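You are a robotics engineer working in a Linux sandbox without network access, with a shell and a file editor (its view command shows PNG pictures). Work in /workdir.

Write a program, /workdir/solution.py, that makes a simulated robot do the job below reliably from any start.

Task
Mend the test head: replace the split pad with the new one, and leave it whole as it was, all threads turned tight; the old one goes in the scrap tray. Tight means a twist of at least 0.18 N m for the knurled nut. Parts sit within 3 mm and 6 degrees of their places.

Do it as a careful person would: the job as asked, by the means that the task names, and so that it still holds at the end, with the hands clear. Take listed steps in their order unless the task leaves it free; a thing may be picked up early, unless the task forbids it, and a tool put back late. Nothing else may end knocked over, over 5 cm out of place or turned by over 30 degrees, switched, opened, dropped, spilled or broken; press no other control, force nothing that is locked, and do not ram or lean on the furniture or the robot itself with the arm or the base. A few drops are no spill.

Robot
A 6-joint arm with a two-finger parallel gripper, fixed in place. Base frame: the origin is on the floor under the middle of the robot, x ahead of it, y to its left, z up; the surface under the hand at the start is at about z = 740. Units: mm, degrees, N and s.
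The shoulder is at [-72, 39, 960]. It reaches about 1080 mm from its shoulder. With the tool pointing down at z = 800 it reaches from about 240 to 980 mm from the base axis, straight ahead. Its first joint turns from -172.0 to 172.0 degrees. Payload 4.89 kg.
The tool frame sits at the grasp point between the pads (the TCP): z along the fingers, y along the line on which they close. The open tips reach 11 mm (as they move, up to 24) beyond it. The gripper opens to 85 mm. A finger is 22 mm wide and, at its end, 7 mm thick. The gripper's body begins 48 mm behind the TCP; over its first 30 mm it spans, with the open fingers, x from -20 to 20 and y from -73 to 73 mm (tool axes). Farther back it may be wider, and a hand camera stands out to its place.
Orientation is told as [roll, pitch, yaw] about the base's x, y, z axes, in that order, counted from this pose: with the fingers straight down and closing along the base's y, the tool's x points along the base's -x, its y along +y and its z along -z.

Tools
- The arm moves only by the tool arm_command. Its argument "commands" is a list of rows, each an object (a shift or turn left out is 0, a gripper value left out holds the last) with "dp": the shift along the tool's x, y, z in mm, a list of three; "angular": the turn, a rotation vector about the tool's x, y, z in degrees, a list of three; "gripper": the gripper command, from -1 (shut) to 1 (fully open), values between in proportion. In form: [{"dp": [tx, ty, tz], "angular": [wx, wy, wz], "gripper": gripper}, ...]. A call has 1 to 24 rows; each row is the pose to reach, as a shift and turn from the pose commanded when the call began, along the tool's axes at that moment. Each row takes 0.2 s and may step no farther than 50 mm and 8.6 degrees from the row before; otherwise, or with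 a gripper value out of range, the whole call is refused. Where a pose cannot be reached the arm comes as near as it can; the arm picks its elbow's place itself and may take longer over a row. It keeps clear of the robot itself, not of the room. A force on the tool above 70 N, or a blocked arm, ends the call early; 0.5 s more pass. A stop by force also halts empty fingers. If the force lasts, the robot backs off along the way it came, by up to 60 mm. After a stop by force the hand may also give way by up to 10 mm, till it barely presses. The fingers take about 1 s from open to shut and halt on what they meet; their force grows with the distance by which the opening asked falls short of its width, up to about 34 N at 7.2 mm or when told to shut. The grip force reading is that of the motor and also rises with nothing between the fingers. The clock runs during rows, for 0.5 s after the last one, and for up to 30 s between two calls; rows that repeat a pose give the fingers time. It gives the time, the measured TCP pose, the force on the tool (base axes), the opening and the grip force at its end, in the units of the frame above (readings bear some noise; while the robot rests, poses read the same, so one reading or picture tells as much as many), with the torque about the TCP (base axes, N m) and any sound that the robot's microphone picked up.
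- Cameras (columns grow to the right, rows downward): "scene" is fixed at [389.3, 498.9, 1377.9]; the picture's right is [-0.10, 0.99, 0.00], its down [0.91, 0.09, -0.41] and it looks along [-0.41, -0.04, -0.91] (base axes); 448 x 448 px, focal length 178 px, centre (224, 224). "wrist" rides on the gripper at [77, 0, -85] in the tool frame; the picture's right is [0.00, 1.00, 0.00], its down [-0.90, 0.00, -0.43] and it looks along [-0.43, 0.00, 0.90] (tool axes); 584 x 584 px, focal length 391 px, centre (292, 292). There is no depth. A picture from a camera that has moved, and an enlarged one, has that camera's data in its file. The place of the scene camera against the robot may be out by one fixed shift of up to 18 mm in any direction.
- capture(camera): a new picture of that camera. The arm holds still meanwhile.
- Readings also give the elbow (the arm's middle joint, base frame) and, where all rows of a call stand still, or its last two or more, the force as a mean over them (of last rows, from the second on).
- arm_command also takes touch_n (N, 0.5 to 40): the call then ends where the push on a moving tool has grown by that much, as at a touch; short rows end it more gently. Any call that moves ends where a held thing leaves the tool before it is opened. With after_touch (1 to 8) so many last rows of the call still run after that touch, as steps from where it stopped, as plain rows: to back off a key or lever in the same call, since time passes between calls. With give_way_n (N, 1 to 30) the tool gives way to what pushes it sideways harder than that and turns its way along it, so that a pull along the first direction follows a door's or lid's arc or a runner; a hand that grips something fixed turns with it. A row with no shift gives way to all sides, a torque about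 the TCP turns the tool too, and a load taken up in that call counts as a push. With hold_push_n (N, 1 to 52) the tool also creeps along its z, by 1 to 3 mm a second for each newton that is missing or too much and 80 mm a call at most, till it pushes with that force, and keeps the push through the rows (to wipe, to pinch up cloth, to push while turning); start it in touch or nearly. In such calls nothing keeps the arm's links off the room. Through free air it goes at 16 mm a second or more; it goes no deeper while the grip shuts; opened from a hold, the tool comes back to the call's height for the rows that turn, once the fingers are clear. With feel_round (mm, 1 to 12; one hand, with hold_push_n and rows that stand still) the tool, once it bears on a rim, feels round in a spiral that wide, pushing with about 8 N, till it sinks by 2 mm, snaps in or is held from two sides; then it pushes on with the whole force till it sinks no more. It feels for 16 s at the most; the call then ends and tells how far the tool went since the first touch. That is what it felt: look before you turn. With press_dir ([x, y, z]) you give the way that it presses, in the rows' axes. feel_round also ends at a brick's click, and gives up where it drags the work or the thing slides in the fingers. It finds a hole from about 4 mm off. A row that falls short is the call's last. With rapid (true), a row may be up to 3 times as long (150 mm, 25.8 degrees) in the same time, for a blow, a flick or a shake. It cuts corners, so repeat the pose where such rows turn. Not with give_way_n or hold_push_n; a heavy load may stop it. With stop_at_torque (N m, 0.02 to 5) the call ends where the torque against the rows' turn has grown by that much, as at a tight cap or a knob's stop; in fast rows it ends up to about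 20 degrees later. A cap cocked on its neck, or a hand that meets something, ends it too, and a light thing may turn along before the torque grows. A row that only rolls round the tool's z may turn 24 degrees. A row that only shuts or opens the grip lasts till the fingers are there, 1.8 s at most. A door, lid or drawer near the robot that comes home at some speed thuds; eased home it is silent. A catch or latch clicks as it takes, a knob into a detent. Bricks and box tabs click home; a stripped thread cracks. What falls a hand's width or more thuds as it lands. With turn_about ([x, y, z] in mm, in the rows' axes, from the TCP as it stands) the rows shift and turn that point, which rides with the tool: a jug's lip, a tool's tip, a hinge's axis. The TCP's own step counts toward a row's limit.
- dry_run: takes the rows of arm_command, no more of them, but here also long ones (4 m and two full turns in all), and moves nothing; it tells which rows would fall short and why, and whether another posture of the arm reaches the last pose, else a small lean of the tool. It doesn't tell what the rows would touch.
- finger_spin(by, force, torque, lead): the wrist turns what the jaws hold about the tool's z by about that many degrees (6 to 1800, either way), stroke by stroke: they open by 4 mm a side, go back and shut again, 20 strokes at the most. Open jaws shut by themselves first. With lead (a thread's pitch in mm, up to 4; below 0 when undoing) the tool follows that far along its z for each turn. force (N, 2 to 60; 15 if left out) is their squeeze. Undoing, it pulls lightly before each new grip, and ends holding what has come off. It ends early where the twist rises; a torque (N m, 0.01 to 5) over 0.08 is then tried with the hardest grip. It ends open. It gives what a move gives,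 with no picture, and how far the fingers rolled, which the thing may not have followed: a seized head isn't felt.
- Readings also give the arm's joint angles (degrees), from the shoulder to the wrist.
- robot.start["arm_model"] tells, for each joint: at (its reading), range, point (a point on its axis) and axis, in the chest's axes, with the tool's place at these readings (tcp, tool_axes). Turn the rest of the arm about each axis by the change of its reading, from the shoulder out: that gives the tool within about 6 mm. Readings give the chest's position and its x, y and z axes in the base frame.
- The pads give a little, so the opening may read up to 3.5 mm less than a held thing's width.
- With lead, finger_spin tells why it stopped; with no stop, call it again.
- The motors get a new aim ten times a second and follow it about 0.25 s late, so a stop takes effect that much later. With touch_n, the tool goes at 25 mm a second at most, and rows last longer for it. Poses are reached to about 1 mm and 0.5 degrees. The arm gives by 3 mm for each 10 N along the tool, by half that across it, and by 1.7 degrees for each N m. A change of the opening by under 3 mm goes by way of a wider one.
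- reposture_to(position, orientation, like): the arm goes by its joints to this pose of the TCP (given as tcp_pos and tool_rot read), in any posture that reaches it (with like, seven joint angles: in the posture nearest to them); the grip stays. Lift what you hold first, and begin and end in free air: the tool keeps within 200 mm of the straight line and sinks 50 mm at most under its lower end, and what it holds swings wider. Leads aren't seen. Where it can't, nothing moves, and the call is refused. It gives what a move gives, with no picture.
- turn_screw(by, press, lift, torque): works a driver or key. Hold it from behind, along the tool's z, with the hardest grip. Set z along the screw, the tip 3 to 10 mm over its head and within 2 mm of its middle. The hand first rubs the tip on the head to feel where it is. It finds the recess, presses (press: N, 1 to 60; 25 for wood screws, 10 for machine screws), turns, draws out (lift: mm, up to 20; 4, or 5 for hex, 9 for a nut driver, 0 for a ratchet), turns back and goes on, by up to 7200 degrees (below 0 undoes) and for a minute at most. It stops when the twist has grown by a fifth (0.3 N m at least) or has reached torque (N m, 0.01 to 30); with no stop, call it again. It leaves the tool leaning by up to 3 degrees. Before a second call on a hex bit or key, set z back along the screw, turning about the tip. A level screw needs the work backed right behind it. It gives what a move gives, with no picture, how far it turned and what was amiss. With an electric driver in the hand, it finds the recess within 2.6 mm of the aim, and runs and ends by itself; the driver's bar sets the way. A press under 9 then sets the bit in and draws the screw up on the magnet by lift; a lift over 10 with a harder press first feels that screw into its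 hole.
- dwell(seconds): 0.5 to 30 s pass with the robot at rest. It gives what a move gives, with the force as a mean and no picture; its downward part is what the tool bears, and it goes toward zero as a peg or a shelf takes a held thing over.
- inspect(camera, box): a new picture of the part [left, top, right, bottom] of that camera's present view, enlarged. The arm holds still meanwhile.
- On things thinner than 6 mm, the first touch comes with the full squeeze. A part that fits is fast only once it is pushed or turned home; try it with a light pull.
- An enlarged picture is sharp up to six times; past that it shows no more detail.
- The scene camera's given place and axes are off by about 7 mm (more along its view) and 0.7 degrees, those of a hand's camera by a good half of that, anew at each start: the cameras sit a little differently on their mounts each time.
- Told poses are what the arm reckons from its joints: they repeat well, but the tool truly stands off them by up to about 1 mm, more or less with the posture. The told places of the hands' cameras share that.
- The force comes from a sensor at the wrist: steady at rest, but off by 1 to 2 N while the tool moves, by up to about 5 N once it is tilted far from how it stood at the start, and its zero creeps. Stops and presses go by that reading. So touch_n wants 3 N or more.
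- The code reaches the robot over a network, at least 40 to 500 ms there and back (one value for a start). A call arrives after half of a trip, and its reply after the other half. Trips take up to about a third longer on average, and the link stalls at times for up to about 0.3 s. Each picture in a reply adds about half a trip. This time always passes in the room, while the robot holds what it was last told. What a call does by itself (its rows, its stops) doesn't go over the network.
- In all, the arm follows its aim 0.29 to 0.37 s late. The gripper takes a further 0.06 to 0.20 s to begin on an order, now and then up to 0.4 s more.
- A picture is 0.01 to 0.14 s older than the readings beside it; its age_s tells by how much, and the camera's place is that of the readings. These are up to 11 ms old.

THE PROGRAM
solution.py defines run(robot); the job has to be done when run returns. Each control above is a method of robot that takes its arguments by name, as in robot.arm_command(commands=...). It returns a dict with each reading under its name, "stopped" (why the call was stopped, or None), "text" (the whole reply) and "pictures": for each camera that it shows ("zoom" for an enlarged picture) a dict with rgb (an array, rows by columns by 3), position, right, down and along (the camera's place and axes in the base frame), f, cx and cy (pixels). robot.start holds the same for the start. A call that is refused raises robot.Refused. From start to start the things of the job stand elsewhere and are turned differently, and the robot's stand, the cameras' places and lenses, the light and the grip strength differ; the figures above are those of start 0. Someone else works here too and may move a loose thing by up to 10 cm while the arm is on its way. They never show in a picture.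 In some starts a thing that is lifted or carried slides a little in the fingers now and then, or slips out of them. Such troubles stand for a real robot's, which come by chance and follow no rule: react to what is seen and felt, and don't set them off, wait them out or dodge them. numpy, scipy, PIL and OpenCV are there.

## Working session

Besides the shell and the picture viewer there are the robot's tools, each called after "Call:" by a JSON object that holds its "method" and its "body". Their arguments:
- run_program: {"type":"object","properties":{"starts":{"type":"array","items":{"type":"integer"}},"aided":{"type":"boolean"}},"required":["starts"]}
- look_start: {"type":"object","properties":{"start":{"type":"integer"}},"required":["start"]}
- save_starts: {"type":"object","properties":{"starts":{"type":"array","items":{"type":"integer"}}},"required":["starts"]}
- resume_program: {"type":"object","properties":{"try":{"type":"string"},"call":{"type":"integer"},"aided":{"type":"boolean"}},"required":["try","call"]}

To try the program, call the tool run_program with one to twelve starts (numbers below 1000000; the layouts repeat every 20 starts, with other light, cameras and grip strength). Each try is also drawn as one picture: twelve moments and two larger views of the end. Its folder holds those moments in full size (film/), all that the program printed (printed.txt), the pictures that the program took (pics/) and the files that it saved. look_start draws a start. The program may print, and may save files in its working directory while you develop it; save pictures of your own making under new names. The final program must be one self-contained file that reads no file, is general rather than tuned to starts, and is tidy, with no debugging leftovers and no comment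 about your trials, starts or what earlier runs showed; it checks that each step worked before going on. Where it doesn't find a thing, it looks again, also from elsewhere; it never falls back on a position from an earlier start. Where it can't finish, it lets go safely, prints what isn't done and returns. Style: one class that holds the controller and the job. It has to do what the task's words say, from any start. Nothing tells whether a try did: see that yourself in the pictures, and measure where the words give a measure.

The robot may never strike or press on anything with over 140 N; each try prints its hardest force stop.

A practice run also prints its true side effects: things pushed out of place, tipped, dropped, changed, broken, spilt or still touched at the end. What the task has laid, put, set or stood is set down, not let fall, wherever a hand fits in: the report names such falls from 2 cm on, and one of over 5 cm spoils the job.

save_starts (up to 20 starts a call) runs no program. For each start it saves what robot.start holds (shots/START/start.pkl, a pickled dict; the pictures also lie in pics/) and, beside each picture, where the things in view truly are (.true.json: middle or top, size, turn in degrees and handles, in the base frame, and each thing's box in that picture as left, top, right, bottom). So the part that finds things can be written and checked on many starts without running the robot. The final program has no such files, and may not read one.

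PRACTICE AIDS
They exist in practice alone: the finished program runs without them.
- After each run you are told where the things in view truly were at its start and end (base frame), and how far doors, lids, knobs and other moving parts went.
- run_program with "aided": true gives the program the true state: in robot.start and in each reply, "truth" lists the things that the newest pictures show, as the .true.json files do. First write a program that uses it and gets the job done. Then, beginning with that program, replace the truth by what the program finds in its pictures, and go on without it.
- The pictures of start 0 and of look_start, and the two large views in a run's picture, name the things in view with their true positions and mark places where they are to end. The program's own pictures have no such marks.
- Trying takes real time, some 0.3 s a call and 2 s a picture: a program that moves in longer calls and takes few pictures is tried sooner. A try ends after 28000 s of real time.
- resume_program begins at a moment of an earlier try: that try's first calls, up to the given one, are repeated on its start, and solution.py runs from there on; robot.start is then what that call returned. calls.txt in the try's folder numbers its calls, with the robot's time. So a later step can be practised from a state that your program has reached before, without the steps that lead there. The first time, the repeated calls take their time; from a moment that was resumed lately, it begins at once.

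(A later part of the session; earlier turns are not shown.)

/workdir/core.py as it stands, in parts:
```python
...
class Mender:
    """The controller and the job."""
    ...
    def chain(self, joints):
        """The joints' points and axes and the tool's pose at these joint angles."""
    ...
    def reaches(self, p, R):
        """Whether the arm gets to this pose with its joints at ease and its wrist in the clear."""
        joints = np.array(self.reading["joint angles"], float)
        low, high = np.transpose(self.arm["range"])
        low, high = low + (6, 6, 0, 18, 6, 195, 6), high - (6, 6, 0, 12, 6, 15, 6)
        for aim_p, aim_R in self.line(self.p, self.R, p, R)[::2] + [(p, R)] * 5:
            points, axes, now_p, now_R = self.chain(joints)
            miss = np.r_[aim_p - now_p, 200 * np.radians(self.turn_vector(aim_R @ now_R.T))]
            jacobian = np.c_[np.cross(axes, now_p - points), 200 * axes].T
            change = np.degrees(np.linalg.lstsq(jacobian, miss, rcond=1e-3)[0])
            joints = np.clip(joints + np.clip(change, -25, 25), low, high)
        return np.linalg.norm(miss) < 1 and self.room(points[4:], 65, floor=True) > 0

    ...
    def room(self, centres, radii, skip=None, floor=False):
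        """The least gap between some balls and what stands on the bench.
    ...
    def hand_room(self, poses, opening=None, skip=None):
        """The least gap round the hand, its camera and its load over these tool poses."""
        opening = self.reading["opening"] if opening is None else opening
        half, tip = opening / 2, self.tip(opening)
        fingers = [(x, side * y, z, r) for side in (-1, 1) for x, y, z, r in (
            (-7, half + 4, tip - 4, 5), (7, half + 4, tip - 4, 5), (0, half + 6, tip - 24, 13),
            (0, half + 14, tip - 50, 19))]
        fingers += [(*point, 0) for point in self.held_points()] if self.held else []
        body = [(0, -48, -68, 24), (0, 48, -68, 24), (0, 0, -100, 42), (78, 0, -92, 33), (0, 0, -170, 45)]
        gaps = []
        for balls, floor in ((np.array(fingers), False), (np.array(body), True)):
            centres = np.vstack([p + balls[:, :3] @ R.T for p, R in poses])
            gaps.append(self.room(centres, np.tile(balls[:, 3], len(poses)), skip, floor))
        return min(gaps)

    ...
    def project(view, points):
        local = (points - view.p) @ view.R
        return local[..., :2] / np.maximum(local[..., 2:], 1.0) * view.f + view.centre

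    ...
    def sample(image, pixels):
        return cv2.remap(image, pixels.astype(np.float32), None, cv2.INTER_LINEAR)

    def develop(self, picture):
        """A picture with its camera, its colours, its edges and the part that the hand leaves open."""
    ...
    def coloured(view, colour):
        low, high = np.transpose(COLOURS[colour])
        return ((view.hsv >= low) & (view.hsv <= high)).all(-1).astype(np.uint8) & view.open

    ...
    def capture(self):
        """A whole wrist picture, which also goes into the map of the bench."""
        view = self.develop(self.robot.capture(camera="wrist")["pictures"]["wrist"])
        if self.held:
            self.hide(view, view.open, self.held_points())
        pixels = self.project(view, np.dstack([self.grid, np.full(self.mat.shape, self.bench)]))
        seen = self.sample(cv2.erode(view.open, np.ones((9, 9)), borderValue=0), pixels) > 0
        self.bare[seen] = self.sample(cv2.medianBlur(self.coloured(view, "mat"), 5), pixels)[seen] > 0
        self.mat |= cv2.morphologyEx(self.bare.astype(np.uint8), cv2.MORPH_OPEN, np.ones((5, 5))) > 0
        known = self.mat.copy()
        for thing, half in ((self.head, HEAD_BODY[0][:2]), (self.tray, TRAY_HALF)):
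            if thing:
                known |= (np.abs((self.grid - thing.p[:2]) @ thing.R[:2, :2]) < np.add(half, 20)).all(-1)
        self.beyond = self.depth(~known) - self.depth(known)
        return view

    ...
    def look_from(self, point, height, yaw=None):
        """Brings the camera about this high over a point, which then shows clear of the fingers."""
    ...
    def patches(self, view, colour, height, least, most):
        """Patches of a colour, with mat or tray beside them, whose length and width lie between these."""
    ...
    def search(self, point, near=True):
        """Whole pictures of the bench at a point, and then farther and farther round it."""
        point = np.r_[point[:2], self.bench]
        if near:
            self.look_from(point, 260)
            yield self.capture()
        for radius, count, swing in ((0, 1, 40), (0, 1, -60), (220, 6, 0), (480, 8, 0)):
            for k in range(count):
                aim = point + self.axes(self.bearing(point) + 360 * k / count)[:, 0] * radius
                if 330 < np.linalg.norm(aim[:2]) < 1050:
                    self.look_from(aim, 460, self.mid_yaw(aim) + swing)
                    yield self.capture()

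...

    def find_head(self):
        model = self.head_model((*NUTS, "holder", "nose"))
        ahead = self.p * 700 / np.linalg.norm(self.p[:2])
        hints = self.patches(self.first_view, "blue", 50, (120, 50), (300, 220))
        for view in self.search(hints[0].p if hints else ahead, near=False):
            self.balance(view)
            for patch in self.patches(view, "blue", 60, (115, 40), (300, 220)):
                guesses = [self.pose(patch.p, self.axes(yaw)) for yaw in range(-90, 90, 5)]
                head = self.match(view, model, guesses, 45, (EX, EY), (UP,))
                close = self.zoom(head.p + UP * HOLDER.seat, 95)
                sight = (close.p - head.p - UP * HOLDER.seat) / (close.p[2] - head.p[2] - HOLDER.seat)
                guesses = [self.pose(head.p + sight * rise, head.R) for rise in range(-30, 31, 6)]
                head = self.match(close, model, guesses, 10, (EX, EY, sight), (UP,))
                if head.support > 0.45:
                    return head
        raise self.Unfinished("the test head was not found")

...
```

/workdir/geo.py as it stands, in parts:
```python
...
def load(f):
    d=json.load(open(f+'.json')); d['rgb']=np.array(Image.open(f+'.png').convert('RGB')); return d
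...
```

```bash
cd /workdir; python3 - <<'E'
s=open('core.py').read()
s=s.replace("""        ahead = self.p * 700 / np.linalg.norm(self.p[:2])
        hints = self.patches(self.first_view, "blue", 50, (120, 50), (300, 220))
        for view in self.search(hints[0].p if hints else ahead, near=False):
""","""        for view in self.search(self.rough_place(), near=False):
""").replace("""    def find_head(self):
""",'''    def rough_place(self):
        """Where the scene camera shows something blue amid the mat, or else a point ahead of the arm."""
        view = self.develop(self.robot.start["pictures"]["scene"])
        view.open[:] = 1
        blue, mat = self.coloured(view, "blue"), self.coloured(view, "mat")
        pixels = self.project(view, np.dstack([self.grid, np.full(self.mat.shape, self.bench + 40)]))
        blue, mat = (self.sample(mask.astype(np.float32), pixels) for mask in (blue & (view.hsv[..., 1] > 0.52), mat))
        merit = cv2.blur(blue, (25, 25)) * cv2.blur(mat, (100, 100)) ** 3
        merit[np.abs(np.linalg.norm(self.grid, axis=-1) - 680) > 300] = 0
        if merit.max() < 1e-3:
            return self.p * 680 / np.linalg.norm(self.p[:2])
        return self.grid[np.unravel_index(merit.argmax(), merit.shape)]

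    def find_head(self):
''').replace("((0, 1, 40), (0, 1, -60), (220, 6, 0), (480, 8, 0))","((0, 1, 40), (0, 1, -60), (210, 6, 0), (430, 10, 0))").replace("self.look_from(aim, 460,","self.look_from(aim, 370,")
open('core.py','w').write(s)
E
cat > off2.py <<'E'
import pickle,time,json
exec(open('core.py').read())
np.set_printoptions(suppress=True, precision=2, linewidth=200)
for s in range(20):
    st=pickle.load(open(f'shots/{s}/start.pkl','rb')); m=Mender(SimpleNamespace(start=st))
    t=[x for x in json.load(open(f'shots/{s}/pics/000_scene.true.json'))['things'] if x['name']=='pad holder'][0]
    print(s,m.rough_place()[:2]-t['centre'][:2],end='; ')
print(); print(m.chain(np.array(st['joint angles'])),st['tcp_pos'])
print(m.chain(np.array([70.1, 32.6, 0.0, 113.6, 146.1, 90.0, -20.0]))[2:]); print(st['arm_model'])
E
python3 off2.py
```

```text
0 [-32. -21.]; 1 [-36.   7.]; 2 [10.  5.]; 3 [-2.  5.]; 4 [-32.   1.]; 5 [-108.  -59.]; 6 [ -50. -119.]; 7 [-120.  -79.]; 8 [-66. -61.]; 9 [-24. -17.]; 10 [-34. -21.]; 11 [-22. -13.]; 12 [-32.  -5.]; 13 [-22.  -5.]; 14 [-48. -45.]; 15 [-78. -51.]; 16 [-24.  -9.]; 17 [-70. -61.]; 18 [-58.  11.]; 19 [-94. -17.]; 
(array([[  59.9 ,   -0.11,  960.1 ],
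       [ -76.2 ,   22.42,  960.1 ],
       [ -76.2 ,   22.42,  960.1 ],
       [  55.35,   14.98, 1384.89],
       [ 119.12,  399.73, 1345.28],
       [  -6.17,  420.45, 1345.28],
       [  10.15,  519.18, 1245.21]]), array([[ 0.  ,  0.  ,  1.  ],
       [-0.99,  0.16,  0.  ],
       [ 0.  ,  0.  ,  0.  ],
       [-0.99,  0.16, -0.  ],
       [ 0.99, -0.16, -0.  ],
       [-0.16, -0.99, -0.  ],
       [-0.  , -0.  , -1.  ]]), array([  10.16,  519.08, 1103.21]), array([[-1.,  0., -0.],
       [ 0.,  1., -0.],
       [ 0., -0., -1.]])) [10.2, 519.2, 1103.6]
(array([120.2 , 559.55, 750.11]), array([[ 0., -1., -0.],
       [-1., -0., -0.],
       [ 0.,  0., -1.]]))
{'at': [80.6, 1.86, 0.0, 93.88, 95.78, 89.99, 80.66], 'range': [[-170.0, 170.0], [-95.0, 112.0], [0.0, 0.0], [2.0, 164.0], [-66.0, 273.0], [-170.0, 170.0], [-175.0, 175.0]], 'point': [[60.0, 0.0, 0.0], [-76.1, 22.5, 0.0], [-76.1, 22.5, 0.0], [55.4, 14.8, 424.8], [119.1, 399.6, 385.6], [-6.2, 420.3, 385.6], [10.1, 519.1, 285.6]], 'axis': [[0.0, 0.0, 1.0], [-0.9866, 0.1634, 0.0], [0.0, 0.0, 0.0], [-0.9866, 0.1634, 0.0], [0.9866, -0.1634, 0.0], [-0.1634, -0.9866, -0.0007], [-0.0001, 0.0007, -1.0]], 'slides': [False, False, False, False, False, False, False], 'tcp': [10.1, 519.1, 143.6], 'tool_axes': [[-1.0, 0.0011, 0.0001], [0.0011, 1.0, 0.0007], [-0.0001, 0.0007, -1.0]]}
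```

```bash
cd /workdir; python3 - <<'E'
s=open('core.py').read()
s=s.replace("cv2.blur(mat, (100, 100)) ** 3","np.minimum(cv2.blur(mat, (100, 100)), 0.4) ** 3")
s=s.replace("and self.room(points[4:], 65, floor=True) > 0","and points[4:, 2].min() > self.bench + 70 and points[4, 2] > self.bench + 110")
s=s.replace("its joints at ease and its wrist in the clear","its joints at ease and its wrist well over the bench")
s=s.replace("""(78, 0, -92, 33), (0, 0, -170, 45)]""","""(78, 0, -92, 33),
                (0, 0, -170, 45), (0, 0, -245, 65)]""")
s=s.replace("""        known = self.mat.copy()
""","""        known = self.mat.copy()
        if self.head:                                   # the leaflet stands behind the head
            known |= np.linalg.norm(self.grid, axis=-1) < np.linalg.norm(self.head.p[:2]) - 40
""")
open('core.py','w').write(s)
E
python3 off2.py | head -1; cat core.py dbg.py > solution.py
```

```text
0 [-24. -21.]; 1 [-36.  11.]; 2 [14.  9.]; 3 [2. 5.]; 4 [16.  1.]; 5 [-100.  -55.]; 6 [ -74. -107.]; 7 [-120.  -55.]; 8 [-66. -53.]; 9 [ 32. -13.]; 10 [38. -1.]; 11 [-18.  -9.]; 12 [-36.  -5.]; 13 [-18.  -1.]; 14 [-64. -37.]; 15 [-94. -51.]; 16 [32. -9.]; 17 [-66. -53.]; 18 [-50.  11.]; 19 [-90.  -9.]; 
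```

Call:
{"method": "run_program", "body": {"starts": [0]}}

```text
start 0: the program ran to its end; ended at 903 s after 514 calls; force stops 1, the hardest at 70 N; side effects: none; picture: runs/009_start0/film.png
truly, at the start (base frame, mm): backing ring middle [228.0, 685.0, 816.0], turned 0.0 degrees; new pad middle [355.0, 533.0, 752.0], turned -57.0 degrees; pad holder middle [228.0, 685.0, 834.0], turned 0.0 degrees; centring nose middle [228.0, 685.0, 855.0], turned 0.0 degrees; knurled nut middle [175.0, 685.0, 848.0], turned 0.0 degrees; knurled nut middle [281.0, 685.0, 848.0], turned 0.0 degrees; split pad middle [228.0, 685.0, 832.0], turned 0.0 degrees; scrap top [461.0, 643.0, 744.0], turned -172.0 degrees
truly, at the end (base frame, mm): backing ring middle [229.0, 685.0, 816.0], turned 4.0 degrees; new pad middle [229.0, 685.0, 832.0], turned -45.0 degrees; centring nose middle [228.0, 685.0, 854.0], turned 16.0 degrees; knurled nut middle [188.0, 540.0, 749.0], turned -89.0 degrees; knurled nut middle [103.0, 576.0, 749.0], turned -89.0 degrees; split pad middle [461.0, 643.0, 756.0], turned 0.0 degrees; scrap top [461.0, 643.0, 744.0], turned -172.0 degrees; leaflet middle [270.0, 890.0, 873.0], turned 13.0 degrees; scrap tray middle [461.0, 643.0, 753.0], turned -172.0 degrees
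.3, -0.1, 0.4] F[-5.4, -5.8, 24.1] Tz-0.04 op20.3  heard: snap
      c435 {'hold_push_n': 34} [227.5, 684.9, 868.3] [0.4, -0.1, 0.4] F[-7.2, -8.4, 35.4] Tz-0.05 op20.3 
Trying again: the nose does not hold on its pin.
[786 c441] == recover
      c442 {} [227.4, 685.1, 868.6] [0.2, -0.1, 0.4] F[-1.3, -1.1, 0.2] Tz-0.01 op34.3  heard: pop
[791 c443] == install nose
  [793 c445] see_on_head nose -> <[227.36 685.15 845.6 ] yaw0.5 tilt0.0 s0.73> [-0.    0.35 -0.2 ]
      c448 {} [227.1, 684.8, 868.8] [0.2, -0.2, 0.5] F[-0.5, -3.4, 4.4] Tz0.01 op20.3  heard: snap
      c449 {'touch_n': 35} [227.0, 684.9, 882.0] [0.2, -0.1, 0.4] F[0.1, 0.4, 0.2] Tz-0.01 op20.3  heard: pop
  [801 c450] see_held -> None [ 0.46  0.05 22.51] lean 0.6 s0.83
  [803 c452] see_held -> None [ 0.56  0.2  22.51] lean 0.4 s0.84
      c455 {'touch_n': 5} [227.2, 684.8, 868.7] [0.3, -0.1, 0.5] F[-1.1, 1.2, -0.4] Tz0.0 op20.3 in row 8: the force on the tool changed by heard: snap
      c456 {'hold_push_n': 14} [227.2, 684.8, 868.7] [0.3, -0.2, 0.4] F[-2.3, -2.4, 13.5] Tz-0.02 op20.3 
      c463 {'hold_push_n': 24} [227.1, 684.8, 868.6] [0.3, -0.2, 0.4] F[-3.2, -5.8, 24.1] Tz-0.04 op20.3 
      c470 {'hold_push_n': 34} [227.1, 684.8, 868.4] [0.4, -0.3, 0.4] F[-4.3, -8.1, 34.5] Tz-0.03 op20.3 
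Trying again: the nose does not hold on its pin.
[841 c476] == recover
      c477 {} [227.2, 684.9, 868.6] [0.5, -0.3, 0.4] F[-0.8, -0.2, 0.2] Tz-0.01 op34.3  heard: pop
[846 c478] == install nose
  [848 c480] see_on_head nose -> <[227.36 685.02 845.09] yaw0.5 tilt0.0 s0.75> [-0.    0.21 -0.71]
  [856 c485] see_held -> None [ 0.85 -0.04 21.86] lean 0.6 s0.82
  [858 c487] see_held -> None [ 1.18 -0.18 21.96] lean 0.5 s0.85
      c490 {'touch_n': 5} [227.5, 685.0, 868.6] [-0.1, -0.3, 0.4] F[-1.6, -1.0, -0.1] Tz0.0 op20.3 in row 8: the force on the tool changed by heard: snap
      c491 {'hold_push_n': 14} [227.4, 684.9, 868.4] [0.1, -0.3, 0.5] F[-5.2, -4.5, 14.5] Tz-0.01 op20.3 
      c498 {'hold_push_n': 24} [227.3, 684.9, 868.4] [0.1, -0.3, 0.5] F[-5.4, -6.2, 23.2] Tz0.0 op20.3 
      c505 {'hold_push_n': 34} [227.3, 684.8, 868.3] [0.3, -0.4, 0.4] F[-6.4, -8.9, 33.3] Tz-0.01 op20.3 
Trying again: the nose does not hold on its pin.
Stopped: a step failed too often. Not done: fit the nose; fit the holder; fit the first nut; fit the second nut; tighten the second nut; tighten the first nut.
[896 c511] == recover
      c512 {} [227.5, 685.2, 868.6] [0.3, -0.4, 0.5] F[-0.2, -0.6, 0.6] Tz-0.01 op34.3  heard: pop
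```

```bash
cd /workdir; grep -v "stop_at_torque': 1.5" runs/009_start0/printed.txt | sed 's/the force on the tool changed by//' | cut -c1-165 | head -62; grep "stop_at_torque': 1.5" runs/009_start0/printed.txt | head -2; grep -B3 -A3 'above\|70 N\|limit' runs/009_start0/printed.txt | cut -c1-200 | head
```

```text
[0 c0] == survey
  [4 c3] find_head -> <[225.7  680.91 743.23] yaw-0.5 tilt0.0 s0.71> 
  [12 c7] find_tray -> . <[450.58 642.7  743.23] yaw7.4 tilt0.0 s-1.00>[131.18  99.75]
  [33 c17] adjust . None -> None [ -2.23 -20.32  47.88  -0.23  -0.03  -0.67] <[227.29 684.7  691.95] yaw0.2 tilt0.0 s-1.00>
      c18 {} [173.8, 684.6, 880.3] [0.0, 0.1, -169.4] F[-0.9, -1.6, 1.3] Tz0.01 op0.0 in row 7: the force on the tool passed its
Trying again: a move was cut short (stopped in row 7: the force on the tool passed its limit at 70 N (the readings are from after the stop); the commanded pose is no
[36 c18] == recover
[38 c19] == survey
  [42 c22] find_head -> <[227.53 684.8  691.75] yaw0.2 tilt0.0 s0.72> 
  [47 c24] find_tray -> . <[460.61 643.08 691.75] yaw8.1 tilt0.0 s-1.00>[120.42 100.47]
  [68 c34] adjust . None -> None [-2.98 -3.05 12.86  0.01  0.18 -0.94] <[227.35 684.78 730.49] yaw0.4 tilt0.0 s-1.00>
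      c36 {'touch_n': 4.0} [174.7, 684.5, 880.3] [0.0, 0.1, -169.6] F[-0.4, 0.4, 0.7] Tz0.01 op0.0 in row 10: the force on the tool changed b
  [76 c38] adjust . 739.80 -> None [-2.97  0.93  4.5  -0.01  0.18 -0.95] <[227.36 684.81 739.8 ] yaw0.5 tilt0.0 s-1.00>
  [84 c43] see_lying new pad [349.88 538.32 739.8 ] -> <[354.88 533.46 739.8 ] yaw0.0 tilt0.0 s0.82> 
[84 c43] == remove first nut False
      c108 {'touch_n': 4.0} [187.9, 540.3, 767.5] [0.0, 0.1, -155.5] F[-0.3, 0.0, 0.7] Tz0.02 op27.7 in row 5: 
  [218 c110] set_down [188.  540.  739.8] -> True 
[218 c110] == remove second nut False
      c176 {'touch_n': 4.0} [103.9, 576.0, 766.7] [-0.1, 0.0, -166.7] F[0.0, -0.1, 0.3] Tz0.02 op27.3 in row 6: 
  [357 c178] set_down [104.  576.  739.8] -> True 
[357 c178] == remove holder False
      c186 {'touch_n': 4.0} [15.9, 668.5, 762.5] [-0.1, 0.2, 0.5] F[-0.1, 0.1, -0.2] Tz0.0 op44.1 in row 6: 
  [384 c188] set_down [ 16.  668.  739.8] -> True 
[384 c188] == remove nose False
      c192 {'touch_n': 35} [227.3, 684.9, 886.4] [0.0, -0.2, 0.5] F[0.2, -0.9, 0.8] Tz0.0 op20.7  heard: pop
      c195 {'touch_n': 4.0} [271.7, 540.5, 765.7] [0.0, -0.2, 0.5] F[-0.3, -0.5, 0.4] Tz0.0 op20.7 in row 6: 
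  [403 c197] set_down [272.  540.  739.8] -> True 
[403 c197] == remove split pad False
  [416 c203] find_tray -> . <[460.15 642.1  739.8 ] yaw8.5 tilt0.0 s-1.00>[120.08 100.2 ]
      c206 {'touch_n': 4.0} [460.4, 642.1, 778.3] [0.2, -0.1, 0.5] F[-0.7, 0.3, 0.9] Tz0.01 op26.5 in row 7: 
  [426 c208] set_down [460.15 642.1  743.8 ] -> True 
  [428 c210] find_tray -> . <[459.99 642.23 739.8 ] yaw8.4 tilt0.0 s-1.00>[120.13 100.28]
  [430 c213] see_lying split pad [458.27 641.32 739.8 ] -> <[459.91 641.62 743.8 ] yaw0.0 tilt0.0 s0.84> 
[430 c213] == install new pad
  [433 c216] see_lying new pad [351.68 532.44 739.8 ] -> <[353.72 532.42 739.8 ] yaw0.0 tilt0.0 s0.86> 
  [442 c222] see_held -> None [-0.   -0.05 33.84] lean -0.3 s0.90
  [446 c224] see_held -> None [-0.1  -0.13 34.41] lean -0.2 s0.87
      c227 {'touch_n': 5} [227.5, 685.2, 853.7] [-0.1, 0.1, 0.5] F[-0.9, -0.8, 1.8] Tz-0.01 op26.1 in row 22: the force on the tool changed b
  [459 c231] see_on_head new pad -> <[227.37 684.75 819.4 ] yaw0.5 tilt0.0 s0.79> [ 0.   -0.06 -0.4 ]
[459 c231] == install nose
  [462 c234] see_lying nose [270.1  539.66 739.8 ] -> <[271.39 539.85 739.8 ] yaw0.0 tilt0.0 s0.85> 
  [471 c240] see_held -> None [ 0.46 -0.02 24.67] lean 0.1 s0.89
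  [474 c242] see_held -> None [ 0.14  0.39 23.56] lean 0.2 s0.83
      c245 {'touch_n': 5} [227.1, 684.7, 870.7] [0.2, -0.3, 0.5] F[-1.1, -0.2, 0.3] Tz0.01 op20.7 in row 8:  heard: snap
      c246 {'hold_push_n': 14} [227.1, 684.8, 870.6] [0.1, -0.3, 0.6] F[-5.1, -4.9, 14.8] Tz0.03 op20.7 
      c253 {'hold_push_n': 24} [227.1, 684.8, 870.4] [0.0, -0.4, 0.5] F[-6.6, -6.2, 23.0] Tz-0.01 op20.7 
      c260 {'hold_push_n': 34} [227.5, 684.8, 868.5] [0.2, -0.6, 0.5] F[-3.8, -7.8, 33.0] Tz-0.01 op20.7 
Trying again: the nose does not hold on its pin.
[512 c266] == recover
      c267 {} [227.6, 685.1, 868.8] [0.2, -0.6, 0.5] F[0.1, 0.0, -0.5] Tz-0.01 op34.7  heard: pop
[517 c268] == install nose
  [519 c270] see_on_head nose -> <[227.36 684.97 845.2 ] yaw0.5 tilt0.0 s0.71> [-0.    0.16 -0.6 ]
      c273 {} [227.6, 684.6, 868.6] [-0.1, 0.2, 0.5] F[-0.2, -1.7, 4.4] Tz0.0 op20.7  heard: snap
      c274 {'touch_n': 35} [227.6, 684.9, 881.8] [-0.1, 0.2, 0.5] F[0.3, 0.2, -0.3] Tz-0.02 op20.7  heard: pop
  [527 c275] see_held -> None [ 0.79 -0.32 22.52] lean 0.1 s0.82
  [529 c277] see_held -> None [ 1.31 -0.27 22.17] lean -0.0 s0.82
      c280 {'touch_n': 5} [228.1, 684.9, 869.7] [0.0, -0.2, 0.5] F[-1.1, -0.3, 2.3] Tz0.01 op20.7 in row 7: 
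      c281 {'hold_push_n': 14} [228.0, 685.1, 868.4] [0.0, -0.1, 0.5] F[-4.2, -4.2, 15.9] Tz-0.01 op20.7  heard: snap
      c288 {'hold_push_n': 24} [227.9, 685.0, 868.4] [0.1, -0.2, 0.5] F[-5.3, -5.7, 23.9] Tz-0.01 op20.7 
      c295 {'hold_push_n': 34} [227.8, 685.0, 868.3] [0.2, -0.3, 0.5] F[-5.9, -8.1, 34.0] Tz-0.03 op20.7 
Trying again: the nose does not hold on its pin.
[567 c301] == recover
      c47 {'stop_at_torque': 1.5} [175.5, 684.9, 866.6] [0.0, 0.2, -155.7] F[3.6, 3.0, -6.2] Tz-0.03 op27.7 
      c54 {'stop_at_torque': 1.5} [175.5, 684.9, 867.5] [0.1, 0.2, -155.6] F[3.5, 2.1, -5.6] Tz-0.02 op27.7 
  [12 c7] find_tray -> . <[450.58 642.7  743.23] yaw7.4 tilt0.0 s-1.00>[131.18  99.75]
  [33 c17] adjust . None -> None [ -2.23 -20.32  47.88  -0.23  -0.03  -0.67] <[227.29 684.7  691.95] yaw0.2 tilt0.0 s-1.00>
      c18 {} [173.8, 684.6, 880.3] [0.0, 0.1, -169.4] F[-0.9, -1.6, 1.3] Tz0.01 op0.0 in row 7: the force on the tool passed its
Trying again: a move was cut short (stopped in row 7: the force on the tool passed its limit at 70 N (the readings are from after the stop); the commanded pose is now the measured one).
[36 c18] == recover
[38 c19] == survey
  [42 c22] find_head -> <[227.53 684.8  691.75] yaw0.2 tilt0.0 s0.72> 
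```

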